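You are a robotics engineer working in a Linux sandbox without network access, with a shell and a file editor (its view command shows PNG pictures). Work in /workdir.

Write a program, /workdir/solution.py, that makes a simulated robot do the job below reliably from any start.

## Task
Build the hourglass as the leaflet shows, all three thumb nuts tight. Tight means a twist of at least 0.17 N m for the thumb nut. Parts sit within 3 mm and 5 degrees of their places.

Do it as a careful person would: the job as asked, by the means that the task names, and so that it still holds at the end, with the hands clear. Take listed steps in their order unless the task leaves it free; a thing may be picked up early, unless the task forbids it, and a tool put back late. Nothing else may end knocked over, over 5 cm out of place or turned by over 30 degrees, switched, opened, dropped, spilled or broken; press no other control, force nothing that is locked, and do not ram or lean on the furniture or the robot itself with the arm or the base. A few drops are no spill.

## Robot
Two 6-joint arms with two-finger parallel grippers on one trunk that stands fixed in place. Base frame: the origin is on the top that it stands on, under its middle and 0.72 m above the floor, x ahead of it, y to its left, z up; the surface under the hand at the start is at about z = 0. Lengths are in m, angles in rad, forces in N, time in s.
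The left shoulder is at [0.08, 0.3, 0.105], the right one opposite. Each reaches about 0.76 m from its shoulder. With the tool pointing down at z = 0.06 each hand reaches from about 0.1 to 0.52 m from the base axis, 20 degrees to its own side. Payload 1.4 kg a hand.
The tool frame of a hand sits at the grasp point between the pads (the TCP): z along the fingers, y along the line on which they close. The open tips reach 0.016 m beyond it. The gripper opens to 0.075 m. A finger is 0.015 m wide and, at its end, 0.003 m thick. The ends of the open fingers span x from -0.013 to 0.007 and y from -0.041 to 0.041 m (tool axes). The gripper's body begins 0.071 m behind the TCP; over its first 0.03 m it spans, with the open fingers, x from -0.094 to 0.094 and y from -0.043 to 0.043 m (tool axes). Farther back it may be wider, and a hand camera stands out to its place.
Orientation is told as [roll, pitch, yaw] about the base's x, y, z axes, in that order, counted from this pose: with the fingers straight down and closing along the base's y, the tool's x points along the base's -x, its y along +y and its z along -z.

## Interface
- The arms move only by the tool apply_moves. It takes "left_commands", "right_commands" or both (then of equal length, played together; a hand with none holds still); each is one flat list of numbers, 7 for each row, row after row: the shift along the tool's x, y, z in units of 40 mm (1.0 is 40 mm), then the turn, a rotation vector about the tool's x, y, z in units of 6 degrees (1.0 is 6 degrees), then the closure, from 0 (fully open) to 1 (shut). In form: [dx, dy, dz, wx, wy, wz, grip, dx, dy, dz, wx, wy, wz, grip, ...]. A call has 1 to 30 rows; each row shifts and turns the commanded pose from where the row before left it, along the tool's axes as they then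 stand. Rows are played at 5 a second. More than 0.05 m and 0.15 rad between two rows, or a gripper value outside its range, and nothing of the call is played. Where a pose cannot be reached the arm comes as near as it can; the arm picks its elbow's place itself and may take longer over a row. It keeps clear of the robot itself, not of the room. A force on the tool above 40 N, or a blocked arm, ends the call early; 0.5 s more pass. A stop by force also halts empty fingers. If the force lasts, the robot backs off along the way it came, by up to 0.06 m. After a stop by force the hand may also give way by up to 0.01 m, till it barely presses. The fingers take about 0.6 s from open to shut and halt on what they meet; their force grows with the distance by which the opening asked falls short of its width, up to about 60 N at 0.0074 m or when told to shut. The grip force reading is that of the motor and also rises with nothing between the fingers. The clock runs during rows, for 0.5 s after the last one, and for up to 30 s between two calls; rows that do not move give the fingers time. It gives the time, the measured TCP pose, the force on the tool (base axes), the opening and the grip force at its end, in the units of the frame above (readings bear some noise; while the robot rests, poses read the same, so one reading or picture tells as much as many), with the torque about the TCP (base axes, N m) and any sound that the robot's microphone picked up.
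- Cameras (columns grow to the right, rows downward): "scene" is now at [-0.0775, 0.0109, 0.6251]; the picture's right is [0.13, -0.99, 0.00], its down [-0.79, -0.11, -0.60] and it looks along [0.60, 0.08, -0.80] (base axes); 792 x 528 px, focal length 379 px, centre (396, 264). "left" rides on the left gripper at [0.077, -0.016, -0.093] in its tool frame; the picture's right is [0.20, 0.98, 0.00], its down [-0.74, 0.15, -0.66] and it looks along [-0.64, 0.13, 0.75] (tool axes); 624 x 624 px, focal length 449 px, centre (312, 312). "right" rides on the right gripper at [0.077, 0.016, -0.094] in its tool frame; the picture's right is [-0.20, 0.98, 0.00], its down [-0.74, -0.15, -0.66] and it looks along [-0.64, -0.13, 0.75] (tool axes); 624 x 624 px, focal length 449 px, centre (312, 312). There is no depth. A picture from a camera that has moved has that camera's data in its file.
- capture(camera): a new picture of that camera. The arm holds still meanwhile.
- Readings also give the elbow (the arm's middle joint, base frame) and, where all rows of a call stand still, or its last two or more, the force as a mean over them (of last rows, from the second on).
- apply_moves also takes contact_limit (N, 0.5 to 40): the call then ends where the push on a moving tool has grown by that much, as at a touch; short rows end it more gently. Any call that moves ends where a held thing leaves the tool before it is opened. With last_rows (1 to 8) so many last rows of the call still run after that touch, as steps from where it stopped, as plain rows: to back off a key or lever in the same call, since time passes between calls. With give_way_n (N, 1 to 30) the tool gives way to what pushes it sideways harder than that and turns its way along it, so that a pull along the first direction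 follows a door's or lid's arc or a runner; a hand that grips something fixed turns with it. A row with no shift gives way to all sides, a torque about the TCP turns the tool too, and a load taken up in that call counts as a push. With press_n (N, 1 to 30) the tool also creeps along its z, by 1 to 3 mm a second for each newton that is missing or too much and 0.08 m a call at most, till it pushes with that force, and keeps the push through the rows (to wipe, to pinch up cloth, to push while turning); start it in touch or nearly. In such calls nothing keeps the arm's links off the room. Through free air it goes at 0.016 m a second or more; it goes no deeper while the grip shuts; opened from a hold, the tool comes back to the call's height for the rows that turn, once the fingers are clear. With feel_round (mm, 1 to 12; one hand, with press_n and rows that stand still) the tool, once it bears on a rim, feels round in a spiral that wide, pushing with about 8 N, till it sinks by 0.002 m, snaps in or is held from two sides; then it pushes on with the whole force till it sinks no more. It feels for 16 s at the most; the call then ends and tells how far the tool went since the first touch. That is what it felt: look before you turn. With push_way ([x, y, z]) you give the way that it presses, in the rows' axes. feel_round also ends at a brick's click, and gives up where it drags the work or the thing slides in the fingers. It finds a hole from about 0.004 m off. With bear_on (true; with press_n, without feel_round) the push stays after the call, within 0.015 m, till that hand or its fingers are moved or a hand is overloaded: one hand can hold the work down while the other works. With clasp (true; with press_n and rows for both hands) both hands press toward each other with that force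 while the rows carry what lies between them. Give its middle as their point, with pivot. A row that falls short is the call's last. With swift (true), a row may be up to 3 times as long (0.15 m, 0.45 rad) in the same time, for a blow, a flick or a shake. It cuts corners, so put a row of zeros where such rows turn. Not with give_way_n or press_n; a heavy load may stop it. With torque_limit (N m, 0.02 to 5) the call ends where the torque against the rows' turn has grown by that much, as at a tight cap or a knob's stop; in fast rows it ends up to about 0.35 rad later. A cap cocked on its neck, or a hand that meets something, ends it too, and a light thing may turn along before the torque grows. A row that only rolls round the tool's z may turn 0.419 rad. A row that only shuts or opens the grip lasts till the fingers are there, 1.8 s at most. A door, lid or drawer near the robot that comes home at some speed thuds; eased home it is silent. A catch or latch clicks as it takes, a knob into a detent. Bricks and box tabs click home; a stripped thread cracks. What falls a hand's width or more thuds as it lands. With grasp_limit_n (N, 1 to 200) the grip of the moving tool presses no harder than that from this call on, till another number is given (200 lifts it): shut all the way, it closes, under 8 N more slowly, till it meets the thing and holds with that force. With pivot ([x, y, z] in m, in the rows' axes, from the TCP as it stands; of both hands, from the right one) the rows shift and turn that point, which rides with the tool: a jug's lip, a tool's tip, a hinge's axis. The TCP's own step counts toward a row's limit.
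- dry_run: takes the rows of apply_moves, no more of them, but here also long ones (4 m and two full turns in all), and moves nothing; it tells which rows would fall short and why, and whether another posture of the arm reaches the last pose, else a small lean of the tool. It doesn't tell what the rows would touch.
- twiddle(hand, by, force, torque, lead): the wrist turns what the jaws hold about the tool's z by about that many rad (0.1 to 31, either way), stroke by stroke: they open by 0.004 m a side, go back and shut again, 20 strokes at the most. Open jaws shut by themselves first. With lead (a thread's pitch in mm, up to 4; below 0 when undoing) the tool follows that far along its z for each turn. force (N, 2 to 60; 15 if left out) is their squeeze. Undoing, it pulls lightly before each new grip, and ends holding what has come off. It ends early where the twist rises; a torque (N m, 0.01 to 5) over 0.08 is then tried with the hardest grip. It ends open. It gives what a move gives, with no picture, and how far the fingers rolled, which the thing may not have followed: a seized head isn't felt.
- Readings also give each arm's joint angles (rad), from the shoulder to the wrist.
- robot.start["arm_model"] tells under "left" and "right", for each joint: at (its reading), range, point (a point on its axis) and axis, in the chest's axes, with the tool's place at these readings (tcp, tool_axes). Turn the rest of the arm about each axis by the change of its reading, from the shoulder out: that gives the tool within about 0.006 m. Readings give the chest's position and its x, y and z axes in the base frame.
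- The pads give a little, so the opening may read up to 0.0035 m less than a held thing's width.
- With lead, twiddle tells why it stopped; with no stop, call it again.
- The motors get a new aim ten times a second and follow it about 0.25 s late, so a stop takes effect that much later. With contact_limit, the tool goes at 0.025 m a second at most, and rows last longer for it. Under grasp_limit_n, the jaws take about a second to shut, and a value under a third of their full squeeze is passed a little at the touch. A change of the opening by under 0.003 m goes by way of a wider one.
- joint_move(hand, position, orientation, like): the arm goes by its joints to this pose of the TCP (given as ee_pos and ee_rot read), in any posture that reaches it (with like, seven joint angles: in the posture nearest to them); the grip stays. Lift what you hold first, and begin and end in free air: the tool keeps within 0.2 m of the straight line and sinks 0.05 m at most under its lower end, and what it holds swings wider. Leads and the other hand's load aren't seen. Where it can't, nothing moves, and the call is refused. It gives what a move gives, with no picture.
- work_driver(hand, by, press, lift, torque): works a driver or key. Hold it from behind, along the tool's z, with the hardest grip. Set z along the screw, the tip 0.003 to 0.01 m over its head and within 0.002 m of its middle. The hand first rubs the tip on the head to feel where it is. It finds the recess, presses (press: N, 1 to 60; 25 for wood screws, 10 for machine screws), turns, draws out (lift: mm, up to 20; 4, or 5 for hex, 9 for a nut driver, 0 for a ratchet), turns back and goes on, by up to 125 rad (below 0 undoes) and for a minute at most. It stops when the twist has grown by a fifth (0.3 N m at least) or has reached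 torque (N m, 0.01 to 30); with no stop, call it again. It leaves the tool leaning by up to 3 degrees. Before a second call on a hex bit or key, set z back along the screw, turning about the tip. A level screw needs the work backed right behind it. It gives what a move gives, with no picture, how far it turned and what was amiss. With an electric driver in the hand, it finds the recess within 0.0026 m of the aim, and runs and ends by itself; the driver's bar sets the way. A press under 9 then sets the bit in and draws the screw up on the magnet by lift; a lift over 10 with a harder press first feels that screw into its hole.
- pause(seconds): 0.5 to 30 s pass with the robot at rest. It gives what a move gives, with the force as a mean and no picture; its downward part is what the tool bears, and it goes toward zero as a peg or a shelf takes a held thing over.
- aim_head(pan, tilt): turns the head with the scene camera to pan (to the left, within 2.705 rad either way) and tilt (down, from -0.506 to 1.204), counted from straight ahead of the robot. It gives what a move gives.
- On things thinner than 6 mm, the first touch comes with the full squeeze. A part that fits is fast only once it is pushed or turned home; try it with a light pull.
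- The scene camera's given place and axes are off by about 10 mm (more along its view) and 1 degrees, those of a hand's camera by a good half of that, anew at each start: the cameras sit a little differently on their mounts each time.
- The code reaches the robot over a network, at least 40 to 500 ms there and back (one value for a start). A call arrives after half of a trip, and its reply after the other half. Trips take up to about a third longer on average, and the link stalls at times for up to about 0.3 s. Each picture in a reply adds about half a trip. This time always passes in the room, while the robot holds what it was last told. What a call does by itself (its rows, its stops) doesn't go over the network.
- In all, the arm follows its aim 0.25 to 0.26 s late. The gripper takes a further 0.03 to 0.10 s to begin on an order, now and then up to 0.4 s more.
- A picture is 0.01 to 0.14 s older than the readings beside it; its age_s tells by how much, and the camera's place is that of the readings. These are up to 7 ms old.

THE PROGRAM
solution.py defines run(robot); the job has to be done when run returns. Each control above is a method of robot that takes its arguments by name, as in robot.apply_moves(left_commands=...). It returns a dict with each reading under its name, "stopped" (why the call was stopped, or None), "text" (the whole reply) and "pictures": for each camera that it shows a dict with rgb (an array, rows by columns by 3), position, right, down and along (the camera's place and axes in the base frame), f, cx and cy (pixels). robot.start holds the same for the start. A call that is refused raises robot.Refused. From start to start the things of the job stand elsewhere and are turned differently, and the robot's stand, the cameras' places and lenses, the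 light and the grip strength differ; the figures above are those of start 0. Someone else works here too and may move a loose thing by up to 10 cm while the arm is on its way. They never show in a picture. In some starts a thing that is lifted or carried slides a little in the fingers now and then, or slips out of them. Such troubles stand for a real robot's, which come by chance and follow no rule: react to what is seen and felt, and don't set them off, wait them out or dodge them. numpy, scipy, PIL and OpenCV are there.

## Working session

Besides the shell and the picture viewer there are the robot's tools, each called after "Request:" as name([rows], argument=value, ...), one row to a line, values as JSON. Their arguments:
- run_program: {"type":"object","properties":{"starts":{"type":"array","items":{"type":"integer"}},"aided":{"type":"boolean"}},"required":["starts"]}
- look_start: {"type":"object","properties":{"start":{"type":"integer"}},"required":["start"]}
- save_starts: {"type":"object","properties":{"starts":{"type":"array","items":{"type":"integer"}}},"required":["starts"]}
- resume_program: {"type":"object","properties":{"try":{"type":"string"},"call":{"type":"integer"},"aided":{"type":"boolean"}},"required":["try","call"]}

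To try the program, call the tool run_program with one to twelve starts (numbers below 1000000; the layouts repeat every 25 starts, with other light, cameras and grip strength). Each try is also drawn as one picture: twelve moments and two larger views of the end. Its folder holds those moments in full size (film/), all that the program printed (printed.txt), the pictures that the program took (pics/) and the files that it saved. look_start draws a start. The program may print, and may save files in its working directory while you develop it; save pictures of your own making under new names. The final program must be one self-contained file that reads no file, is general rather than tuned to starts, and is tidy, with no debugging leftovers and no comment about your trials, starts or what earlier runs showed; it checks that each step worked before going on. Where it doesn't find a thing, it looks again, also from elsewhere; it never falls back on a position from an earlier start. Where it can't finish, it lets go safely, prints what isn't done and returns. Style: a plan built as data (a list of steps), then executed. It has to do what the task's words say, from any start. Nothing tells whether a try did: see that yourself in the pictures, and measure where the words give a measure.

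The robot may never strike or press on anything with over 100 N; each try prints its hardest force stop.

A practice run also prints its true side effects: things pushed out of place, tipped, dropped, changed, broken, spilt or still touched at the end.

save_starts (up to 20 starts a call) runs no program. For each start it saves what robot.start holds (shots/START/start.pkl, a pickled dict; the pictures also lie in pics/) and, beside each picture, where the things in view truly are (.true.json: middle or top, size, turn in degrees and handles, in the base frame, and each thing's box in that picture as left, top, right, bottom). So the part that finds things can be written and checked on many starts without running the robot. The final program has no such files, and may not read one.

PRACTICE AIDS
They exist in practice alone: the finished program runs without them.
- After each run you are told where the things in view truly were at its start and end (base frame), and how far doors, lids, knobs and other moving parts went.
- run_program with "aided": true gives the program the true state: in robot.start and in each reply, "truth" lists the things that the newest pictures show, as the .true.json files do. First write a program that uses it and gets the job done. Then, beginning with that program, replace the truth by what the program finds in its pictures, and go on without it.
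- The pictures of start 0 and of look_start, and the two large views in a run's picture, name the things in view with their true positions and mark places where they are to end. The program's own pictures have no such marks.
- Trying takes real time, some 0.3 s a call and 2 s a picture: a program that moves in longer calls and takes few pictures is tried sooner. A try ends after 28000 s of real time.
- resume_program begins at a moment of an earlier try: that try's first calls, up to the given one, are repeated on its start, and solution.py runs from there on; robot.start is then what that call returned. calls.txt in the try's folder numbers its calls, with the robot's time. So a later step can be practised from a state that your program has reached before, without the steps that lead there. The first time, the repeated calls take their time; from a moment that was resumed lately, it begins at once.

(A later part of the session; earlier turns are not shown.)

```bash
cd /workdir; cat src/70_world.py src/50_estimate.py
```

```text
# ------------------------------------------------------------------- world

INVENTORY = [FOOT, TOP, LEAFLET, BOARD, PLANT, BULB] + 3 * [COLUMN, COLLAR, NUT] + 2 * [CORK]
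SCENERY = (LEAFLET, BOARD, PLANT)
SCENERY_MARGIN = 8 * MM
WALL_BEHIND_LEAFLET = 0.21


def model_doubt(shape):
    """How far the best fit of a shape's model may lie from the truth."""
    return doubt(4, 4, 1.5, 1.5) if shape in SCENERY else doubt(0.15, 0.3, 0.2, 0.1)


def spread_of(shape):
    """How far from the foot a thing of this shape is looked for."""
    return 0.6 if shape.radius < 0.05 else 0.9


@dataclass
class Rest:
    """A way in which a shape can rest on the table, and how exactly it does."""
    pose: np.ndarray
    sigmas: np.ndarray


def upright_rests(shape):
    if shape in (BULB, COLUMN):
        return [Rest(shift(z=BOARD_HEIGHT * (shape is COLUMN)), doubt(0, 5, 0.2))]
    period, count = {FOOT: (120, 20), TOP: (120, 15), LEAFLET: (180, 40),
                     BOARD: (180, 18)}.get(shape, (0, 1))
    return [Rest(turn(Z, i * period * DEG / count), doubt(0, 0.1, 0.05, period / count))
            for i in range(count)]


def fallen_rests(shape):
    """Lying on its side; the bulb may also lean, and a nut may lie on its dome."""
    if shape not in (BULB, COLUMN, COLLAR, NUT):
        return []
    pivot = 0.03 if shape is BULB else shape.height / 2
    yaws = np.arange(0, 360 if shape in (BULB, NUT) else 180, 12 if shape.height > 0.1 else 20)
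    tilts = {BULB: [(90, 2), (50, 12)]}.get(shape, [(90, 2)])
    rests = [Rest(shift(z=shape.radius) @ turn(Z, yaw * DEG) @ turn(Y, tilt * DEG) @ shift(z=-pivot),
                  doubt(0, 2 + spread / 4, spread, 8))
             for yaw in yaws for tilt, spread in tilts]
    if shape is NUT:
        rests.append(Rest(shift(z=shape.height) @ POINT_DOWN, doubt(0, 1, 10)))
    return rests


class World:
    """The robot, the things about it, and what its cameras tell of them."""

    scenery_margin = SCENERY_MARGIN

    def __init__(self, robot):
        self.robot = robot
        self.estimate = Estimate()
        self.base, self.head = Anchor(self.estimate), Anchor(self.estimate)
        self.arms = {side: Arm(self.estimate, side, robot.start) for side in ("left", "right")}
        self.cameras = {side: arm.camera for side, arm in self.arms.items()}
        self.cameras["scene"] = Frame(self.head, np.eye(4), doubt(7, 14, 0.7, 0.7))
        self.things = [Thing(self.base, shape) for shape in INVENTORY]
        self.foot, self.top, self.leaflet, self.board, self.plant, self.bulb = self.things[:6]
        self.bench = []     # where parts were found
        self.table_tones = {}
        self.pictures = 0
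        self.eye = self.picture = None

    def all_of(self, shape):
        return [thing for thing in self.things if thing.shape is shape]

    def found(self):
        return [thing for thing in self.things if thing.found]

    def loose(self, shape):
        return [thing for thing in self.all_of(shape) if thing.found and not thing.fitted]

    def assembly(self):
        return [self.foot] + [thing for thing in self.things if thing.fitted and thing.found]

    def sees(self, thing):
        return thing.seen_at == self.pictures

    def padding(self, thing):
        """Room to leave about a thing for what is not known of it."""
        return self.scenery_margin if thing.shape in SCENERY else 0.0 if thing.seen_near else 4 * MM

    @contextlib.contextmanager
    def keeping_from_scenery(self, margin):
        self.scenery_margin = margin
        try:
            yield
        finally:
            self.scenery_margin = SCENERY_MARGIN

    def wall(self):
        """The plane of the wall behind the leaflet, as a normal and an offset."""
        if not self.leaflet.found:
            return np.array([0, 0, 0, 1.0])
        front = self.leaflet.pose
        return np.r_[front[:3, 1], WALL_BEHIND_LEAFLET - front[:3, 1] @ front[:3, 3]]

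    def look(self, eye, things=None):
        """Takes a picture and refines these things, or all that it shows."""
        self.take_in(eye, self.robot.capture(camera=eye)["pictures"][eye], things)

    def take_in(self, eye, shot, things=None):
        told = camera_pose(shot["position"], [shot["right"], shot["down"], shot["along"]])
        self.eye, self.picture = eye, Picture(shot)
        self.pictures += 1
        if eye == "scene":
            self.head.pose = told
        else:
            self.arms[eye].note(told @ inverse(self.arms[eye].mount))
            self.find_fingertips(self.arms[eye])
        self.learn_table_tone()
        for thing in [thing for thing in things or self.found() if not self.observe(thing, True)]:
            self.observe(thing)

    def find_fingertips(self, arm):
        """Learns from the open fingers in the picture how the camera sits on the hand."""
        if arm.knows_tips or arm.gap < FULL_GAP - MM:
            return
        sighting = Matcher(self.picture, OPEN_FINGERS).fit(arm.tips.pose_in(self.camera),
                                                           arm.tips.covariance_in(self.camera))
        if sighting.support > 0.75:
            arm.tips.measure(self.camera, *sighting.softened(doubt(0.1, 0.2, 1.5, 1.5)))
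            arm.knows_tips = True

    @property
    def camera(self):
        return self.cameras[self.eye]

    def learn_table_tone(self):
        spots = np.array(list(itertools.product(np.arange(0.1, 0.55, 0.02),
                                                np.arange(-0.55, 0.55, 0.02), [0])))
        spots = carry(inverse(self.camera.pose), spots)
        spots = spots[self.matcher(None).visible(spots)]
        tones = self.table_tones.setdefault(self.eye, [])
        if len(spots) > 60:
            x, y = self.picture.project(spots).astype(int).T
            tone = self.picture.tone[y, x]
            tone = tone[(tone[:, 2] > 4.2) & (tone[:, 0] > -0.3)]
            if len(tone) > 30:
                tones.append(np.median(tone[tone[:, 0] <= np.median(tone[:, 0]) + 0.02], axis=0))
        self.picture.table_tone = np.median(tones or [[-0.1, -0.03, 4.8]], axis=0)

    def matcher(self, shape, but=None):
        """A matcher for the last picture that knows what stands in the way."""
        screens = [(solid, thing.pose, 0.3 * MM) for thing in self.found() if thing is not but
                   for solid in thing.shape.solids]
        for side, arm in self.arms.items():
            own = side == self.eye
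            screens += [(solid, arm.frames[link] @ local, 0.5 * MM if own else 10 * MM)
                        for name, link, local, solid in arm.body(arm.gap)
                        if not own or name in ("tip", "finger", "palm")]
        camera = self.camera.pose
        intos = [inverse(pose) @ camera for _, pose, _ in screens]
        return Matcher(self.picture, shape,
                       [(solid, into, (solid.centre - into[:3, 3]) @ into[:3, :3], margin)
                        for (solid, _, margin), into in zip(screens, intos)])

    def observe(self, thing, only_if_sure=False):
        """Fits the thing to the last picture; gives whether it was there, or None if hidden."""
        ends = carry(thing.pose_in(self.camera), np.outer([0, 0.5, 1], [0, 0, thing.shape.height]))
        if not self.picture.shows(ends, -100).any():
            return None
        if self.eye != "scene" and not thing.seen_near and only_if_sure:
            thing.loosen(thing.leeway())
        pose, rows = thing.looks(self.camera)
        covariance = (rows @ self.estimate.covariance @ rows.T
                      + np.diag(model_doubt(thing.shape) ** 2))
        stir = twist_axes(thing.parent.pose_in(self.camera)) @ thing.leeway()
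        matcher = self.matcher(thing.shape, thing)
        for scale in (1, 5):
            sighting = matcher.fit(pose, covariance + scale ** 2 * stir @ stir.T)
            if only_if_sure and not (sighting.convincing(thing.shape) and sighting.support > SURE
                                     and sighting.surprise(pose, covariance) < 25):
                return None
            if sighting.convincing(thing.shape, strictly=scale > 1):
                if sighting.surprise(pose, covariance) > 40:
                    thing.loosen(3 * scale * thing.leeway())
                self.accept(thing, sighting)
                return True
            if sighting.shown < 0.6:
                return None
        thing.misses += 1
        return False

    def forget(self, thing):
        stood = thing.found and thing.parent is self.base and thing.sightings > 2
        thing.missed_at = thing.pose if stood else None
        thing.put(self.base, None, np.zeros(6))
        thing.misses, thing.fitted = 0, False
        for other in self.things:
            if other.parent is thing and not other.fitted:
                self.forget(other)

    def accept(self, thing, sighting):
        thing.measure_looks(self.camera, *sighting.softened(model_doubt(thing.shape)))
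        thing.misses, thing.seen_at = 0, self.pictures
        thing.sightings += 1
        if self.eye != "scene" and not thing.seen_near and thing.shape not in SCENERY:
            self.bench.append(thing.middle)
        thing.seen_near |= self.eye != "scene"

    def in_reach(self, spots, spread=0.6):
        """Which places, within the spread of the foot, could hold a part.

        What lies beyond the plant belongs to the next workplace.
        """
        near = np.min([norm(spots[:, :2] - arm.base[:2]) for arm in self.arms.values()], 0)
        inside = (near < 0.85) & (spots[:, 0] > -0.12)
        if self.foot.found:
            inside &= norm(spots[:, :2] - self.foot.middle[:2]) < spread
        if self.leaflet.found:
            front = self.leaflet.pose
            inside &= (spots[:, :2] - front[:2, 3]) @ front[:2, 1] > -WALL_BEHIND_LEAFLET - 0.03
        if self.plant.found and self.foot.found:
            parts = [thing.middle for thing in self.found() if thing.shape not in SCENERY]
            away = unit((self.plant.middle - np.mean(parts, 0))[:2])
            inside &= (spots[:, :2] - self.plant.middle[:2]) @ away < 0.07
        return inside

    def is_taken(self, shape, pose):
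        """Whether something else is known to be where this would be."""
        middle = (pose @ shift(z=min(shape.height / 2, 0.03)))[:3, 3]
        robot = [(arm.base, 0.075) for arm in self.arms.values()] + [(np.zeros(3), 0.06)]
        if any(norm(middle[:2] - centre[:2]) < radius for centre, radius in robot):
            return True
        for thing in self.found():
            local = carry(inverse(thing.pose), middle[None])[0]
            if thing.shape is BOARD:
                if shape in (CORK, TOP, FOOT) and (abs(local[:2]) < [0.09, 0.07]).all():
                    return True
            elif shape not in SCENERY:
                balls = thing.shape.balls
                room = 0.5 * min(shape.radius, 0.06)
                if ((norm(balls[:, :3] - local) < balls[:, 3] + room).any()
                        or thing.shape is TOP and norm(local[:2]) < TOP.radius):
                    return True
        return False

    def discover(self, shape, fallen=False, around=None):
        """Searches the last picture for things of this shape that are not found yet."""
        wanted = [thing for thing in self.all_of(shape) if thing.local is None]
        rests = fallen_rests(shape) if fallen else upright_rests(shape)
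        if not wanted or not rests:
            return
        camera = self.camera.pose
        table = inverse(camera)
        size = 3 * TILE if shape is LEAFLET else TILE
        tiles = np.array(list(itertools.product(np.arange(-0.08, 0.9, size),
                                                np.arange(-0.96, 1.0, size), [0])))
        useful = self.in_reach(tiles, spread_of(shape)) & self.picture.shows(carry(table, tiles), -40)
        if around is not None:
            useful &= norm(tiles[:, :2] - around[:2]) < 0.16
        sightings = []
        for pose, rest in self.candidates(shape, rests, table, tiles[useful, :2], size):
            sigmas = twist_axes(table) * (rest.sigmas + doubt(5, 3, 0.7))
            sighting = self.matcher(shape).fit(pose, sigmas @ sigmas.T)
            if sighting.convincing(shape, strictly=True):
                sightings.append((self.merit(shape, sighting), sighting, rest))
        for merit, sighting, rest in sorted(sightings, key=lambda entry: -entry[0]):
            pose = self.camera.pose @ sighting.pose
            level = rest.pose.copy()
            if fallen:
                level = turn(Z, heading(pose[:3, 2]) - heading(rest.pose[:3, 2])) @ rest.pose
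            elif rest.sigmas[5]:
                level = turn(Z, heading(pose[:3, 0]))
            level[:2, 3] = pose[:2, 3]
            if (wanted and merit > 0 and not self.is_taken(shape, pose)
                    and self.is_borne(shape, pose, 5 * MM)
                    and self.in_reach(pose[None, :3, 3], np.inf)[0]):
                thing = wanted.pop(0)
                thing.put(self.base, level, rest.sigmas * [1, 1, 1, 1, 1, 3] + doubt(50))
                thing.seen_near, thing.sightings = False, 0
                self.accept(thing, sighting)
                if self.is_false(thing):
                    self.forget(thing)
                    wanted.append(thing)
                elif shape in (COLLAR, COLUMN) and fallen and self.points_inward(thing):
                    thing.turn_over()

    def points_inward(self, thing):
        """Whether its upper end lies toward the nearer arm."""
        ways = [thing.middle - arm.base for arm in self.arms.values()]
        return min(ways, key=norm) @ thing.pose[:3, 2] < 0

    def is_false(self, thing):
        """Whether it has turned out to be a thing found before, or to rest on nothing."""
        for other in self.all_of(thing.shape):
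            if other is not thing and other.found and other.sightings >= thing.sightings:
                apart = (other.middle - thing.middle) @ thing.pose[:3, :3]
                if norm(apart[:2]) < 11 * MM and abs(apart[2]) < 11 * MM + thing.shape.height / 3:
                    return True
        return not self.is_borne(thing.shape, thing.pose, 0.0)

    def is_borne(self, shape, pose, slack):
        """Whether a part so posed stands on the table or the board, or leans on the leaflet."""
        if shape is COLUMN and lean(pose) < 20 * DEG:
            return -5 * MM - slack < pose[2, 3] < BOARD_HEIGHT + 6 * MM + slack
        if shape is BULB and 20 * DEG < lean(pose) < 72 * DEG and self.leaflet.found:
            upper = balls_of(shape, inverse(self.leaflet.pose) @ pose)[4:]
            gap = (LEAFLET.solids[0].distance(upper[:, :3]) - upper[:, 3]).min()
            return abs(gap - 3 * MM) < 15 * MM + slack
        return True

    def candidates(self, shape, rests, table, tiles, size):
        """A few promising (pose, rest) for the shape, well apart from each other."""
        matcher = Matcher(self.picture, shape)
        if shape in (FOOT, TOP):
            discs = Matcher(self.picture, DISC).scan(table, upright_rests(DISC), tiles, size, 2)
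            tiles = [(inverse(table) @ pose)[:2, 3] for _, pose, _ in discs[:6]]
            scored = matcher.scan(table, rests, tiles, 0.012, 2)
        else:
            level = 8 if shape is LEAFLET else 4 if len(rests) > 1 else 2
            scored = matcher.scan(table, rests, tiles, size, level)
        screened, chosen = self.matcher(shape), []
        for score, pose, rest in scored[:150]:
            ends = carry(pose, np.outer([0.2, 0.8], [0, 0, shape.height]))
            if (score > 0.2 and len(chosen) < 10
                    and all(norm(ends - other).max() > 0.012 for _, _, other in chosen)
                    and screened.visible(ends).any()
                    and self.is_borne(shape, inverse(table) @ pose, 15 * MM)
                    and not self.is_taken(shape, inverse(table) @ pose)):
                chosen.append((pose, rest, ends))
        return [(pose, rest) for pose, rest, _ in chosen]

    @staticmethod
    def merit(shape, sighting):
        """Above 0 for a sighting that is good enough to believe with no other evidence."""
        return sighting.support + 0.5 * sighting.tint - (0.6 if shape is BULB else 0.7)
# ---------------------------------------------------------------- estimate

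class Estimate:
    """The joint covariance of small errors in all that is estimated."""

    def __init__(self):
        self.covariance = np.zeros((0, 0))
        self.members = []

    def enrol(self, member, sigmas):
        slot = slice(len(self.covariance), len(self.covariance) + len(sigmas))
        self.covariance = np.pad(self.covariance, (0, len(sigmas)))
        self.members.append(member)
        self.loosen(slot, sigmas)
        return slot

    def loosen(self, slot, sigmas, keep=1.0):
        """Adds doubt (deviations, or a matrix of them) after scaling what there was by keep."""
        root = np.diag(sigmas) if np.ndim(sigmas) == 1 else sigmas
        keep = np.broadcast_to(keep, len(root))
        self.covariance[slot] *= keep[:, None]
        self.covariance[:, slot] *= keep
        self.covariance[slot, slot] += root @ root.T

    def replace(self, slot, rows):
        """Some errors become a linear function of all the present ones."""
        self.covariance[slot] = rows @ self.covariance
        self.covariance[:, slot] = self.covariance @ rows.T

    def fuse(self, misfit, information, pull=0.0):
        """Takes in a measurement; misfit() gives its Jacobian and residual."""
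        total = np.zeros(len(self.covariance))
        for _ in range(3):
            rows, residual = misfit()
            linked = self.covariance @ rows.T
            gain = linked @ np.linalg.inv(np.eye(len(rows)) + information @ rows @ linked)
            step = gain @ (information @ (residual + rows @ total) + pull) - total
            total += step
            for member in self.members:
                member.correct(step[member.slot])
            if abs(step).max() < 0.004:
                break
        self.covariance -= gain @ information @ linked.T
        self.covariance = (self.covariance + self.covariance.T) / 2


class Scalar:
    """One uncertain number."""

    def __init__(self, estimate, sigma):
        self.value, self.sigma = 0.0, sigma
        self.estimate, self.slot = estimate, estimate.enrol(self, [sigma])

    def correct(self, step):
        self.value += step[0]

    def drift(self, keep):
        self.value *= keep
        self.estimate.loosen(self.slot, [self.sigma * np.sqrt(1 - keep ** 2)], keep)


class Posed:
    """Anything with a pose in the base frame."""

    def pose_in(self, other):
        return inverse(other.pose) @ self.pose


class Anchor(Posed):
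    """A frame whose pose is taken as exact."""

    def __init__(self, estimate):
        self.estimate, self.pose = estimate, np.eye(4)

    def jacobian(self):
        return np.zeros((6, len(self.estimate.covariance)))


class Frame(Posed):
    """A frame with an uncertain pose on its parent."""

    def __init__(self, parent, local, sigmas):
        self.estimate, self.parent, self.local = parent.estimate, parent, local
        self.slot = self.estimate.enrol(self, sigmas)

    @property
    def pose(self):
        return self.parent.pose @ self.local

    def correct(self, step):
        if self.local is not None:
            self.local = nudge(self.local, step)

    def jacobian(self):
        """Its motion, as a twist about the base's origin, for each error."""
        rows = self.parent.jacobian()
        rows[:, self.slot] += twist_about(-self.pose[:3, 3]) @ twist_axes(self.parent.pose)
        return rows

    def jacobian_in(self, other):
        """Its motion about its own origin as another frame sees it."""
        return (twist_axes(other.pose).T @ twist_about(self.pose[:3, 3])
                @ (self.jacobian() - other.jacobian()))

    def covariance_in(self, other):
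        rows = self.jacobian_in(other)
        return rows @ self.estimate.covariance @ rows.T

    def attach(self, parent):
        """From now on it moves with this parent."""
        self.estimate.replace(self.slot, self.jacobian_in(parent))
        self.parent, self.local = parent, self.pose_in(parent)

    def put(self, parent, local, sigmas):
        """Starts afresh from this pose."""
        self.parent, self.local = parent, local
        self.estimate.loosen(self.slot, sigmas, keep=0.0)

    def loosen(self, sigmas):
        self.estimate.loosen(self.slot, sigmas)

    def measure(self, other, pose, information, pull=0.0):
        """Takes in that it has this pose in the other frame."""
        self.estimate.fuse(lambda: (self.jacobian_in(other), twist_to(pose, self.pose_in(other))),
                           information, pull)


def doubt(across=0.0, up=0.0, tilt=0.0, spin=0.0):
    """Standard deviations of a twist, from mm and degrees."""
    return np.array([across * MM, across * MM, up * MM, tilt * DEG, tilt * DEG, spin * DEG])


class Thing(Frame):
    """A part or a piece of the surroundings; its local pose is None until it is found."""

    def __init__(self, base, shape):
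        super().__init__(base, None, np.zeros(6))
        self.shape = shape
        # How much larger than its model it looks, as a share.
        self.oversize = Scalar(self.estimate, 0.16 * MM / max(shape.radius, shape.height / 4))
        self.misses = 0       # pictures in a row that should have shown it and did not
        self.missed_at = None   # where it stood before it was lost from sight
        self.sightings = 0
        self.seen_at = -1     # the number of the last picture that showed it
        self.seen_near = False
        self.fitted = False   # whether it is in its place in the hourglass

    @property
    def found(self):
        return self.local is not None and (not isinstance(self.parent, Thing) or self.parent.found)

    @property
    def middle(self):
        return (self.pose @ shift(z=self.shape.height / 2))[:3, 3]

    def looks(self, camera):
        """The pose at which its model would look like it, and that pose's Jacobian."""
        pose, rows = self.pose_in(camera), self.jacobian_in(camera)
        ray = (pose @ shift(z=self.shape.height / 2))[:3, 3]
        pose[:3, 3] -= self.oversize.value * ray
        rows[:3, self.oversize.slot] -= ray[:, None]
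        return pose, rows

    def measure_looks(self, camera, seen, information, pull):
        def misfit():
            pose, rows = self.looks(camera)
            return rows, twist_to(seen, pose)

        self.oversize.drift(0.98)
        self.estimate.fuse(misfit, information, pull)

    def turn_over(self):
        """Calls the other end of a symmetrical part its underside."""
        self.local = self.local @ shift(z=self.shape.height) @ POINT_DOWN
        self.loosen(doubt(2, 1, 1))

    def leeway(self):
        """How it may stir unseen, as a matrix of deviations in its parent's axes."""
        if isinstance(self.parent, Arm):
            in_the_pads = np.array([1.5 * MM, 0.3 * MM, 1.5 * MM, 0.7 * DEG, 2 * DEG, 0.7 * DEG])
            return twist_about(self.local[:3, 3] - PAD) * in_the_pads
        if isinstance(self.parent, Thing):
            return np.diag(doubt(0.7, 1.0, 0.7, 0.5))
        return np.diag(doubt(1.5, 0.02, 0.02, 1.0))
```

```bash
cd /workdir; cat src/40_vision.py src/20_shapes.py
```

```text
# ------------------------------------------------------------------ vision
# In this section poses and twists are in the camera's frame.

TILE = 0.08
SURE = 0.78   # a share of the outline on edges that leaves no doubt
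SCATTER = np.random.default_rng(0).standard_normal((2400, 6)).clip(-2.8, 2.8)
SCATTER[0] = 0
OPPONENTS = np.float32([[1, 0, -1], [-0.5, 1, -0.5], [1 / 3, 1 / 3, 1 / 3]])
EDGE_CHANNELS = np.float32([[0.7], [1.5], [1.0]]) * OPPONENTS


def blur(image, sigma):
    return cv2.GaussianBlur(image, (0, 0), sigma)


class Picture:
    """A picture, with maps of where it has edges and where it has a tint."""

    def __init__(self, shot):
        self.rgb = blur(shot["rgb"].astype(np.float32), 0.7)
        self.size = np.array(self.rgb.shape[1::-1])
        self.focal = shot["f"]
        self.centre = np.array([shot["cx"], shot["cy"]]) - 0.5
        self.tone = cv2.transform(np.log(self.rgb + 8), OPPONENTS)
        self.table_tone = np.zeros(3)
        self.maps = {}

    def project(self, points):
        return self.centre + self.focal * points[..., :2] / np.maximum(points[..., 2:], 0.01)

    def shows(self, points, border=4):
        pixels = self.project(points)
        inside = (pixels > border) & (pixels < self.size - 1 - border)
        return inside.all(-1) & (points[..., 2] > 0.03)

    def grain(self, level):
        """Edge directions, as doubled angles so that a jumble averages to nothing."""
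        if ("grain", level) not in self.maps:
            if level == 1:
                channels = cv2.transform(np.log(self.rgb + 25), EDGE_CHANNELS)
                dx, dy = (cv2.Sobel(channels, -1, i, 1 - i, scale=1 / 8) for i in (1, 0))
                xx, yy, xy = (cv2.transform(a * b, np.ones((1, 3)))
                              for a, b in ((dx, dx), (dy, dy), (dx, dy)))
                field = np.dstack([xx - yy, 2 * xy]) / (xx + yy + 0.022 ** 2)[..., None]
                field = blur(field, 0.7)
            else:
                field = blur(self.grain(1), 0.8 * level) * np.float32(0.55 + 0.4 * level)
            self.maps["grain", level] = field
        return self.maps["grain", level]

    def tint(self, name):
        if name not in self.maps:
            mean, spread = TINTS[name]
            off = (self.tone - np.float32(self.table_tone + mean)) / np.float32(spread)
            self.maps[name] = np.exp(-0.5 * cv2.transform(off * off, np.ones((1, 3))))
        return self.maps[name]

    def lookup(self, image, x, y, z):
        """A map's values where these points appear."""
        scale, centre = np.float32(self.focal) / np.maximum(z, 0.01), np.float32(self.centre)
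        return cv2.remap(image, x * scale + centre[0], y * scale + centre[1], cv2.INTER_NEAREST)

    def nearest_edges(self, pixels, normals, reach):
        """How far along each normal the best edge lies, and how strong it is."""
        steps = np.arange(-reach - 1.5, reach + 1.51, 0.5)
        spots = (pixels[:, None] + steps[:, None] * normals[:, None]).astype(np.float32)
        colours = cv2.remap(self.rgb, spots[..., 0], spots[..., 1], cv2.INTER_LINEAR,
                            borderMode=cv2.BORDER_REPLICATE) @ EDGE_CHANNELS.T
        slope = norm(colours[:, 3:] - colours[:, :-3]) / 1.5
        before, peak, after = slope[:, :-2], slope[:, 1:-1], slope[:, 2:]
        where = steps[2:-3] + 0.25
        strength = np.minimum(peak / (colours[:, 2:-3, 2] + 25) / 0.08, 1)
        strength = strength * ((peak > before) & (peak >= after) & (strength > 0.15))
        best = (np.arange(len(pixels)),
                (strength * np.exp(-0.8 * (where / reach) ** 2)).argmax(1))
        bend = np.minimum(before[best] - 2 * peak[best] + after[best], -1e-6)
        between = np.clip(0.25 * (before[best] - after[best]) / bend, -0.25, 0.25)
        return where[best[1]] + between, strength[best]


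@dataclass
class Sighting:
    """A shape fitted to a picture."""
    pose: np.ndarray
    shown: float = 0.0        # share of the outline that the camera could see
    support: float = 0.0      # share of that which lies on edges
    tint: float = 0.0         # how well the colour fits
    points: int = 0           # how many points of the outline were fitted
    information: np.ndarray = None
    pull: np.ndarray = None

    def convincing(self, shape, strictly=False):
        least_tint = -1 if shape in (FOOT, TOP, BULB) else 0.1
        support = self.support + 0.2 * self.tint * (shape is PLANT)
        if strictly:
            return self.shown > 0.45 and self.tint > least_tint and support > 0.55
        enough = self.shown > 0.25 or self.points >= 14 and support > SURE
        return enough and self.tint > least_tint and support > 0.5

    def softened(self, sigmas):
        """Its pose, information and pull, allowing for errors that the picture can't show."""
        soften = np.linalg.inv(np.eye(6) + self.information * sigmas ** 2)
        return self.pose, soften @ self.information, soften @ self.pull

    def surprise(self, pose, covariance):
        """The squared number of deviations by which it differs from the expected pose."""
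        values, vectors = np.linalg.eigh(self.information)
        root = (vectors * np.sqrt(np.maximum(values, 0))).T
        misfit = root @ twist_to(self.pose, pose)
        return misfit @ np.linalg.solve(np.eye(6) + root @ covariance @ root.T, misfit)


class Matcher:
    """Fits one shape to one picture, leaving out what the screens hide."""

    def __init__(self, picture, shape, screens=()):
        self.picture, self.shape, self.screens = picture, shape, screens

    def visible(self, points):
        shown = self.picture.shows(points)
        if not shown.any():
            return shown
        rays = unit(points)
        middle = unit(rays[shown].mean(0))
        cone = np.arccos(min(1, (rays[shown] @ middle).min()))
        for solid, into, centre, margin in self.screens:
            width = np.arcsin(min(1, (solid.radius + margin) / norm(centre)))
            if width > 1.5 or np.arccos(min(1, unit(centre) @ middle)) < cone + width:
                ends = carry(into, points - (2.5 * MM + 1.5 * margin) * rays)
                shown &= ~solid.crosses(into[:3, 3], ends, margin)
        return shown

    def outline(self, pose):
        """The visible outline: points, normals across it, border marks, visible share."""
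        points, across, border = self.shape.outline(inverse(pose)[:3, 3])
        points, across = carry(pose, points), across @ pose[:3, :3].T
        shown = self.visible(points)
        return points[shown], across[shown], border[shown], shown.sum() / max(len(shown), 1)

    def sensitivity(self, pose, points, across):
        """Pixels that each outline point moves along its normal for a twist."""
        scale = self.picture.focal / (points[:, 2] * norm(across[:, :2]))
        return scale[:, None] * np.c_[across, cross(points - pose[:3, 3], across)]

    def agreement(self, pose, moves, level):
        """For each move of the shape, how well the edges and how well the colours agree."""
        points, across, border, _ = self.outline(pose)
        if len(points) < 6:
            return np.zeros((2, len(moves)))
        rows = np.float32(moves[:, :3]).transpose(1, 0, 2).reshape(-1, 4)

        def read(image, spots):
            moved = rows @ np.float32([*spots.T, np.ones(len(spots))])
            return self.picture.lookup(image, *moved.reshape(3, len(moves), -1))

        some = slice(None, None, 1 + len(points) // 70)
        doubled = 2 * heading(across[some])
        directions = np.float32([np.cos(doubled), np.sin(doubled)]).T.ravel()
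        grain = read(self.picture.grain(level), points[some]).reshape(len(moves), -1)
        edges = grain @ directions / len(doubled)

        patches = carry(pose, self.shape.patches(inverse(pose)[:3, 3]))
        patches = patches[self.visible(patches)]
        if len(patches) < 3 or not border.any():
            return edges, np.zeros(len(moves))
        tint = self.picture.tint(self.shape.tint)
        halo = (points + across * 4 * points[:, 2:] / self.picture.focal)[border]
        return edges, (read(tint, patches).mean(1)
                       - 0.5 * read(tint, halo[::1 + len(halo) // 20]).mean(1))

    def search(self, pose, covariance):
        """A few twists, of those that the covariance allows, that agree best; coarse to fine."""
        points, across, _, _ = self.outline(pose)
        values, vectors = np.linalg.eigh(covariance)
        root = vectors * np.sqrt(np.maximum(values, 0))
        _, spread, axes = np.linalg.svd(self.sensitivity(pose, points, across) @ root,
                                        full_matrices=False)
        spread, root = spread / np.sqrt(len(points)) + 1e-9, root @ axes.T
        if spread[0] < 0.7:
            return np.zeros((1, 6))
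        level = next((n for n in (1, 2, 4) if np.maximum(1, 3 * spread / n).prod() < 2400), 8)
        count = int(np.clip(4 * np.maximum(1, 3 * spread / level).prod(), 200, 2400))
        tries = 1.2 * SCATTER[:count] * (spread > 0.4)
        for level in (n for n in (8, 4, 2, 1, 1) if n <= level):
            edges, tint = self.agreement(pose, nudge(pose, tries @ root.T) @ inverse(pose), level)
            order = np.argsort(0.008 * dot(tries, tries) - edges - 0.5 * tint)
            kept = tries[order[:1]]
            for other in tries[order[1:60]]:
                if len(kept) < 8 and norm((kept - other) * spread).min() > level:
                    kept = np.vstack([kept, other])
            jitter = SCATTER[:600 // len(kept)] * np.minimum(0.7, 0.6 * level / spread)
            tries = (kept[:, None] + jitter * (spread > 0.4)).reshape(-1, 6)
        return kept[:4] @ root.T

    def fit(self, pose, covariance):
        """Finds the shape near the pose."""
        best = Sighting(pose)
        for twist in self.search(pose, covariance) if len(self.outline(pose)[0]) >= 8 else ():
            best = max(best, self.refine(pose, covariance, twist), key=lambda s: s.support)
            if best.support > SURE:
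                break
        return best

    def refine(self, pose, covariance, twist):
        """Draws the outline onto the nearest edges."""
        swell, reach = 0.0, 4.0
        for _ in range(14):
            fitted = nudge(pose, twist)
            points, across, border, shown = self.outline(fitted)
            if len(points) < 8:
                return Sighting(pose)
            normals = unit(across[:, :2])
            pixels = self.picture.project(points) + swell * border[:, None] * normals
            offsets, strength = self.picture.nearest_edges(pixels, normals, reach)
            spacing = self.shape.spacing * self.picture.focal / points[:, 2]
            weights = (strength * np.minimum(1, spacing / 4) / 0.6 ** 2
                       / (1 + (offsets / (0.4 * reach)) ** 2) ** 2)
            weights *= min(1, 130 / (weights.sum() + 1e-9))
            # Blur makes outlines look a little fatter or thinner: one more unknown.
            rows = np.c_[self.sensitivity(fitted, points, across), border]
            normal, pull = rows.T @ (weights[:, None] * rows), rows.T @ (weights * offsets)
            stiffness, swelling = normal[6, 6] + 0.25 ** -2, pull[6] - swell * 0.25 ** -2
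            information = normal[:6, :6] - np.outer(normal[6, :6], normal[6, :6]) / stiffness
            pull = pull[:6] - normal[6, :6] * swelling / stiffness
            step = np.linalg.solve(np.eye(6) + covariance @ information, covariance @ pull - twist)
            twist, swell = twist + step, swell + (swelling - normal[6, :6] @ step) / stiffness
            if abs(rows[:, :6] @ step).max() < 0.15 * reach:
                if reach < 2:
                    break
                reach -= 1.25
        edges, tint = self.agreement(fitted, np.eye(4)[None], 1)
        close = np.minimum(1, 2.5 * strength) * (abs(offsets) < 0.9)
        return Sighting(fitted, shown, (close.mean() + edges[0]) / 2, tint[0], len(points),
                        information, pull)

    def scan(self, table, rests, tiles, size, level):
        """Slides resting poses over tiles of the table; gives (score, pose, rest), best first."""
        found = []
        tint = self.picture.tint(self.shape.tint)
        reach = size / 2 + self.shape.radius
        block = np.array(list(itertools.product((-reach, reach), (-reach, reach), (0, 0.05))))
        for tile in tiles:
            corners = carry(table, block + [*tile, 0])
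            pixels = self.picture.project(corners).clip(0, self.picture.size).astype(int)
            (left, top), (right, bottom) = pixels.min(0), pixels.max(0)
            if size >= TILE and (tint[top:bottom, left:right] > 0.4).sum() < 12:
                continue
            count = int(size * self.picture.focal / max(corners[:, 2].mean(), 0.2) / level) + 2
            grid = np.array(list(itertools.product(np.linspace(-size, size, count) / 2, repeat=2)))
            moves = shift(*table[:3, :2] @ grid.T)
            for rest in rests:
                pose = table @ shift(*tile) @ rest.pose
                scores = sum(self.agreement(pose, moves, level))
                for _ in range(2):
                    best = scores.argmax()
                    found.append((scores[best], moves[best] @ pose, rest))
                    scores[norm(grid - grid[best]) < 0.02] = -1
        return sorted(found, key=lambda entry: -entry[0])
# ------------------------------------------------------------------ shapes
# A part's frame lies in the middle of its underside, with z along its axis.

FOOT_HEIGHT = 18 * MM
RECESS_FLOOR, BULB_LEVEL = 13 * MM, 14 * MM
ROD_TOP = 184 * MM
RODS = 51 * MM * circle(3)[:, :2]
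COLUMN_LEVEL, TOP_LEVEL, NUT_LEVEL = 43 * MM, 161 * MM, 173 * MM
NUT_START = 179 * MM   # where a nut rests before its thread takes
UPPER_RING_LEVEL = 155 * MM
BOARD_HEIGHT = 8 * MM

# Colours against the table's, as (warmth, greenness, lightness): mean, spread.
TINTS = {
    "brass": ((0.95, 0.21, -0.5), (0.40, 0.08, 0.7)),
    "cork": ((0.58, 0.03, -0.25), (0.15, 0.05, 0.5)),
    "walnut": ((0.62, -0.04, -1.1), (0.22, 0.06, 0.45)),
    "black": ((0.12, 0.0, -1.7), (0.22, 0.08, 0.55)),
    "marble": ((0.01, 0.0, 0.3), (0.08, 0.04, 0.25)),
    "wood": ((0.42, 0.02, -0.05), (0.13, 0.04, 0.45)),
    "paper": ((0.16, 0.01, 0.15), (0.08, 0.04, 0.35)),
    "leaf": ((0.25, 0.45, -0.7), (0.35, 0.2, 0.7)),
    "sand": ((0.0, 0.0, -0.55), (0.12, 0.04, 0.3)),
}


class Shape:
    """What a kind of thing looks like and how much room it takes."""

    def __init__(self, name, height, radius, tint, spacing, mass=0.0):
        self.name, self.height, self.radius = name, height, radius
        self.tint, self.spacing, self.mass = tint, spacing, mass
        self.edges = np.zeros((0, 4, 3))  # point, tangent, normals of the two faces
        self.crisp = np.zeros(0, bool)    # which edges show against the shape itself
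        self.glass = None                 # the (radius, z) profile of a body of glass
        self.flanks = np.zeros((0, 6))    # axis x, y, radius, z, normal's radial and z part
        self.skin = np.zeros((0, 2, 3))   # point and normal where it shows its tint
        self.balls = np.zeros((0, 4))     # centre and radius
        self.solids = []

    def lathe(self, profile, at=(0, 0), tinted=True, spacing=None):
        """Adds a round surface. The (radius, z) profile in mm runs out, up and in."""
        spacing = spacing or self.spacing
        profile = np.array(profile, float) * MM
        steps = np.diff(profile, axis=0)
        normals = unit(steps[:, ::-1] * [1, -1])
        for start, step, normal in zip(profile, steps, normals):
            count = max(1, round(norm(step) / spacing))
            rings = start + step * (np.arange(count)[:, None] + 0.5) / count
            if normal[0] > 0.05:
                flanks = [[*at, *ring, *normal] for ring in rings]
                self.flanks = np.vstack([self.flanks, flanks])
            if tinted and normal[0] > -0.5:
                for radius, z in rings[count // 4::2]:
                    out = circle(8)
                    skin = np.stack([out * radius + [*at, z], out * normal[0] + UP * normal[1]], 1)
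                    self.skin = np.vstack([self.skin, skin])
        for (radius, z), before, after in zip(profile[1:], normals, normals[1:]):
            bend = before[0] * after[1] - before[1] * after[0]
            if bend > 0.1:
                if min(before[0], after[0]) < -0.5:
                    before = after = max(before, after, key=lambda normal: normal[0])
                self.rim(radius, z, before, after, at, spacing, bend > 0.8)
        return self

    def add_edges(self, edges, crisp=True):
        self.edges = np.vstack([self.edges, edges])
        self.crisp = np.r_[self.crisp, np.full(len(edges), crisp)]
        return self

    def rim(self, radius, z, before, after, at, spacing, crisp=True):
        out = circle(max(10, round(2 * np.pi * radius / spacing)))
        faces = [out * normal[0] + UP * normal[1] for normal in (before, after)]
        return self.add_edges(np.stack([out * radius + [*at, z], cross(UP, out), *faces], 1), crisp)

    def line(self, start, end, face, other_face):
        count = max(1, round(norm(end - start) / self.spacing))
        edges = [[start + (end - start) * (i + 0.5) / count, unit(end - start), face, other_face]
                 for i in range(count)]
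        return self.add_edges(edges)

    def sheet(self, corner, across, along):
        """Adds a flat rectangle whose front is the side of across x along."""
        front = unit(cross(across, along))
        corners = corner + np.array([0 * across, across, across + along, along])
        for start, end in zip(corners, np.roll(corners, -1, 0)):
            self.line(start, end, front, -unit(cross(front, end - start)))
        spots = itertools.product(np.linspace(0.06, 0.94, 5), repeat=2)
        self.skin = np.array([[corner + a * across + b * along, front] for a, b in spots])
        self.solids.append(Solid(np.vstack([corners, corners - 2 * MM * front])))
        return self

    def add_balls(self, centres, radius):
        centres = np.reshape(centres, (-1, 3))
        self.balls = np.vstack([self.balls, np.c_[centres, np.full(len(centres), radius)]])
        return self

    def pillar(self, radius, low, high, at=(0, 0)):
        """Takes up the room of an upright cylinder."""
        self.solids.append(Solid.prism([(radius, low), (radius, high)], at,
                                       16 if radius > 0.03 else 8))
        size = min(radius, (high - low) / 2)
        if size > 0.7 * radius:
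            count = int((high - low) / max(radius, 5 * MM)) + 1
            heights = np.linspace(low + 0.7 * size, high - 0.7 * size, count)
            return self.add_balls([[*at, z] for z in heights], radius)
        for ring in np.arange(radius - size, 0.01, -3 * size):
            self.add_balls(circle(int(4.5 * ring / size)) * ring + [*at, low + size], size)
        return self

    def outline(self, eye):
        """Points of the outline seen from the eye, with the normals that lie across it.

        The third result marks the points that border on the background.
        """
        points, tangents, faces = self.edges[:, 0], self.edges[:, 1], self.edges[:, 2:]
        rays = unit(eye - points)
        facing = dot(faces, rays[:, None])
        across = unit(cross(rays, tangents))
        across *= np.where(dot(across, faces.sum(1)) < 0, -1, 1)[:, None]
        border = facing.min(1) < 0
        shown = np.where(self.crisp, facing.max(1) > 0.12, border & (facing.max(1) > 0))

        axis, (radius, z, outward, upward) = self.flanks[:, :2], self.flanks[:, 2:].T
        away = eye[:2] - axis
        cosine = (radius - upward / outward * (eye[2] - z)) / (norm(away) + 1e-9)
        grazed = np.tile(abs(cosine) < 0.97, 2)
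        half = np.arccos(np.clip(cosine, -1, 1))
        angles = (heading(away) + np.array([half, -half])).reshape(2, -1, 1)
        out = np.concatenate([np.cos(angles), np.sin(angles), 0 * angles], -1)
        limbs = (out * radius[:, None] + np.c_[axis, z]).reshape(-1, 3)
        normals = (out * outward[:, None] + UP * upward[:, None]).reshape(-1, 3)
        points = np.vstack([points[shown], limbs[grazed]])
        kept = slice(None) if self.glass is None else ~self.against_glass(eye, points)
        return (points[kept], np.vstack([across[shown], normals[grazed]])[kept],
                np.r_[border[shown], np.ones(grazed.sum(), bool)][kept])

    def against_glass(self, eye, points):
        """Which points have the glass body in front of or behind them."""
        spots = points + np.linspace(-0.12, 0.12, 41)[:, None, None] * unit(eye - points)
        radii = np.interp(spots[..., 2], *self.glass.T[::-1], left=0, right=0)
        return (norm(spots[..., :2]) < radii - 0.5 * MM).any(0)

    def patches(self, eye):
        """Points that show the tint to the eye."""
        points, normals = self.skin[:, 0], self.skin[:, 1]
        points = points[dot(normals, unit(eye - points)) > 0.45]
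        return points[::1 + len(points) // 30]


def tube(name, radius, bore, height, tint, spacing, mass):
    shape = Shape(name, height * MM, radius * MM, tint, spacing * MM, mass)
    shape.lathe([(bore, 1), (bore, 0), (radius, 0), (radius, height), (bore, height),
                 (bore, height - 1)])
    return shape.pillar(radius * MM, 0, height * MM)


def make_foot():
    shape = Shape("marble foot", ROD_TOP, 67 * MM, "brass", 7 * MM, 0.9)
    shape.lathe([(67, 0), (67, 18), (21, 18), (21, 13)], tinted=False)
    shape.pillar(67 * MM, 0, FOOT_HEIGHT)
    for rod in RODS:
        shape.lathe([(2.5, 20), (2.5, 146)], rod)
        shape.lathe([(2.5, 146), (2.5, 184), (0, 184)], rod, spacing=3.5 * MM)
        shape.pillar(2.5 * MM, FOOT_HEIGHT, ROD_TOP, rod)
    return shape


def make_top():
    shape = Shape("marble top", 12 * MM, 67 * MM, "brass", 6 * MM, 0.45)
    shape.lathe([(60, 0), (67, 0), (67, 12), (15.5, 12), (15.5, 10)], tinted=False)
    for rod in RODS:
        shape.lathe([(5.7, 12), (3.5, 12)], rod)
        shape.rim(5.7 * MM, 12 * MM, (0, 1), (0, 1), rod, 3 * MM)
    return shape.pillar(67 * MM, 0, 12 * MM)


def make_cork():
    shape = Shape("cork ring", 12 * MM, 20 * MM, "cork", 4 * MM, 0.003)
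    shape.lathe([(13, 0), (19.1, 0), (20.1, 1), (20.1, 11), (19.1, 12), (13, 12)])
    shape.crisp |= abs(shape.edges[:, 0, 2] - 6 * MM) > 5.5 * MM
    for z, up in ((1, -1), (11, 1)):
        shape.rim(13 * MM, z * MM, (0, up), (0, up), (0, 0), shape.spacing)
    return shape.pillar(20 * MM, 0, 12 * MM)


def make_bulb():
    half = [(0, 0), (10.5, 0), (12, 1.2), (12, 11.1), (23.4, 14.1), (27.7, 21.3), (28.2, 34.3),
            (23.7, 47), (9.4, 65.3), (3.2, 72.2)]
    profile = half + [(radius, 152 - z) for radius, z in half[::-1]]
    shape = Shape("glass bulb", 152 * MM, 27.5 * MM, "sand", 4 * MM, 0.15).lathe(profile)
    shape.glass = np.array(profile) * MM
    shape.skin = shape.skin[abs(shape.skin[:, 0, 2] - 28 * MM) < 14 * MM]
    for flip, base in ((1, 0), (-1, shape.height)):
        shape.solids.append(Solid.prism([(r * MM, base + flip * z * MM) for r, z in half[4:]]))
        for radius, z in ((12, 7), (27.5, 33), (20, 47), (10, 63)):
            shape.add_balls([0, 0, base + flip * z * MM], radius * MM)
    return shape


def make_nut():
    shape = Shape("thumb nut", 18 * MM, 12.2 * MM, "black", 2.5 * MM, 0.01)
    shape.lathe([(4, 0), (12.2, 0), (12.2, 11.5), (10.5, 14), (7.5, 16.3), (4, 17.6), (0, 18)])
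    return shape.pillar(12.2 * MM, 0, 18 * MM)


def make_leaflet():
    """It faces along its y axis; its frame lies under the middle of its lower edge."""
    across, along = np.array([-0.42, 0, 0]), np.array([0, -0.153, 0.263])
    shape = Shape("leaflet", 0.265, 0.21, "paper", 20 * MM).sheet(-across / 2, across, along)
    behind = -10 * MM * unit(cross(across, along))
    spots = itertools.product(np.linspace(-0.48, 0.48, 21), np.linspace(0.03, 0.97, 14))
    return shape.add_balls([a * across + b * along + behind for a, b in spots], 12 * MM)


def make_board():
    shape = Shape("parts board", BOARD_HEIGHT, 0.11, "wood", 10 * MM)
    shape.sheet(np.array([-0.09, -0.07, BOARD_HEIGHT]), np.array([0.18, 0, 0]),
                np.array([0, 0.14, 0]))
    spots = itertools.product(np.linspace(-0.085, 0.085, 13), np.linspace(-0.065, 0.065, 10), [0])
    return shape.add_balls(list(spots), 2 * MM)


def make_plant():
    shape = Shape("plant", 0.21, 0.07, "leaf", 8 * MM)
    shape.lathe([(20, 0), (45, 0), (45, 50), (41, 50)], tinted=False).lathe([(9, 55), (7, 105)])
    crown = [[out * 8 * MM + z * UP, out] for out in circle(8) for z in (0.15, 0.17)]
    shape.skin = np.vstack([shape.skin, crown])
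    shape.pillar(45 * MM, 0, 50 * MM)
    return shape.add_balls([0, 0, 0.09], 0.03).add_balls([0, 0, 0.15], 0.075)


def make_fingertips():
    """The edges that a hand's camera sees of its own open fingers, in the tool's frame."""
    shape = Shape("fingertips", 16 * MM, 40 * MM, "black", 1.2 * MM)
    front = unit(np.array([1.0, 0, -1]))
    for side in (1, -1):
        for ends in (((4.5, 37.5, 14.55), (-4.5, 37.5, 14.25)),
                     ((-10.7, 37.5, 8), (-19.9, 37.5, -3)), ((6.6, 40.2, 13), (6.6, 43.3, -4))):
            shape.line(*np.array(ends) * [MM, side * MM, MM], front, front)
    return shape


FOOT, TOP, CORK, BULB, NUT = make_foot(), make_top(), make_cork(), make_bulb(), make_nut()
COLLAR = tube("brass collar", 9.8, 3.3, 25, "brass", 2.5, 0.06)
COLUMN = tube("walnut column", 8, 3.3, 118, "walnut", 4, 0.015)
LEAFLET, BOARD, PLANT = make_leaflet(), make_board(), make_plant()
OPEN_FINGERS = make_fingertips()
DISC = Shape("marble disc", 15 * MM, 67 * MM, "marble", 9 * MM).lathe(
    [(67, 14), (67, 15), (19, 15), (19, 14)])
```

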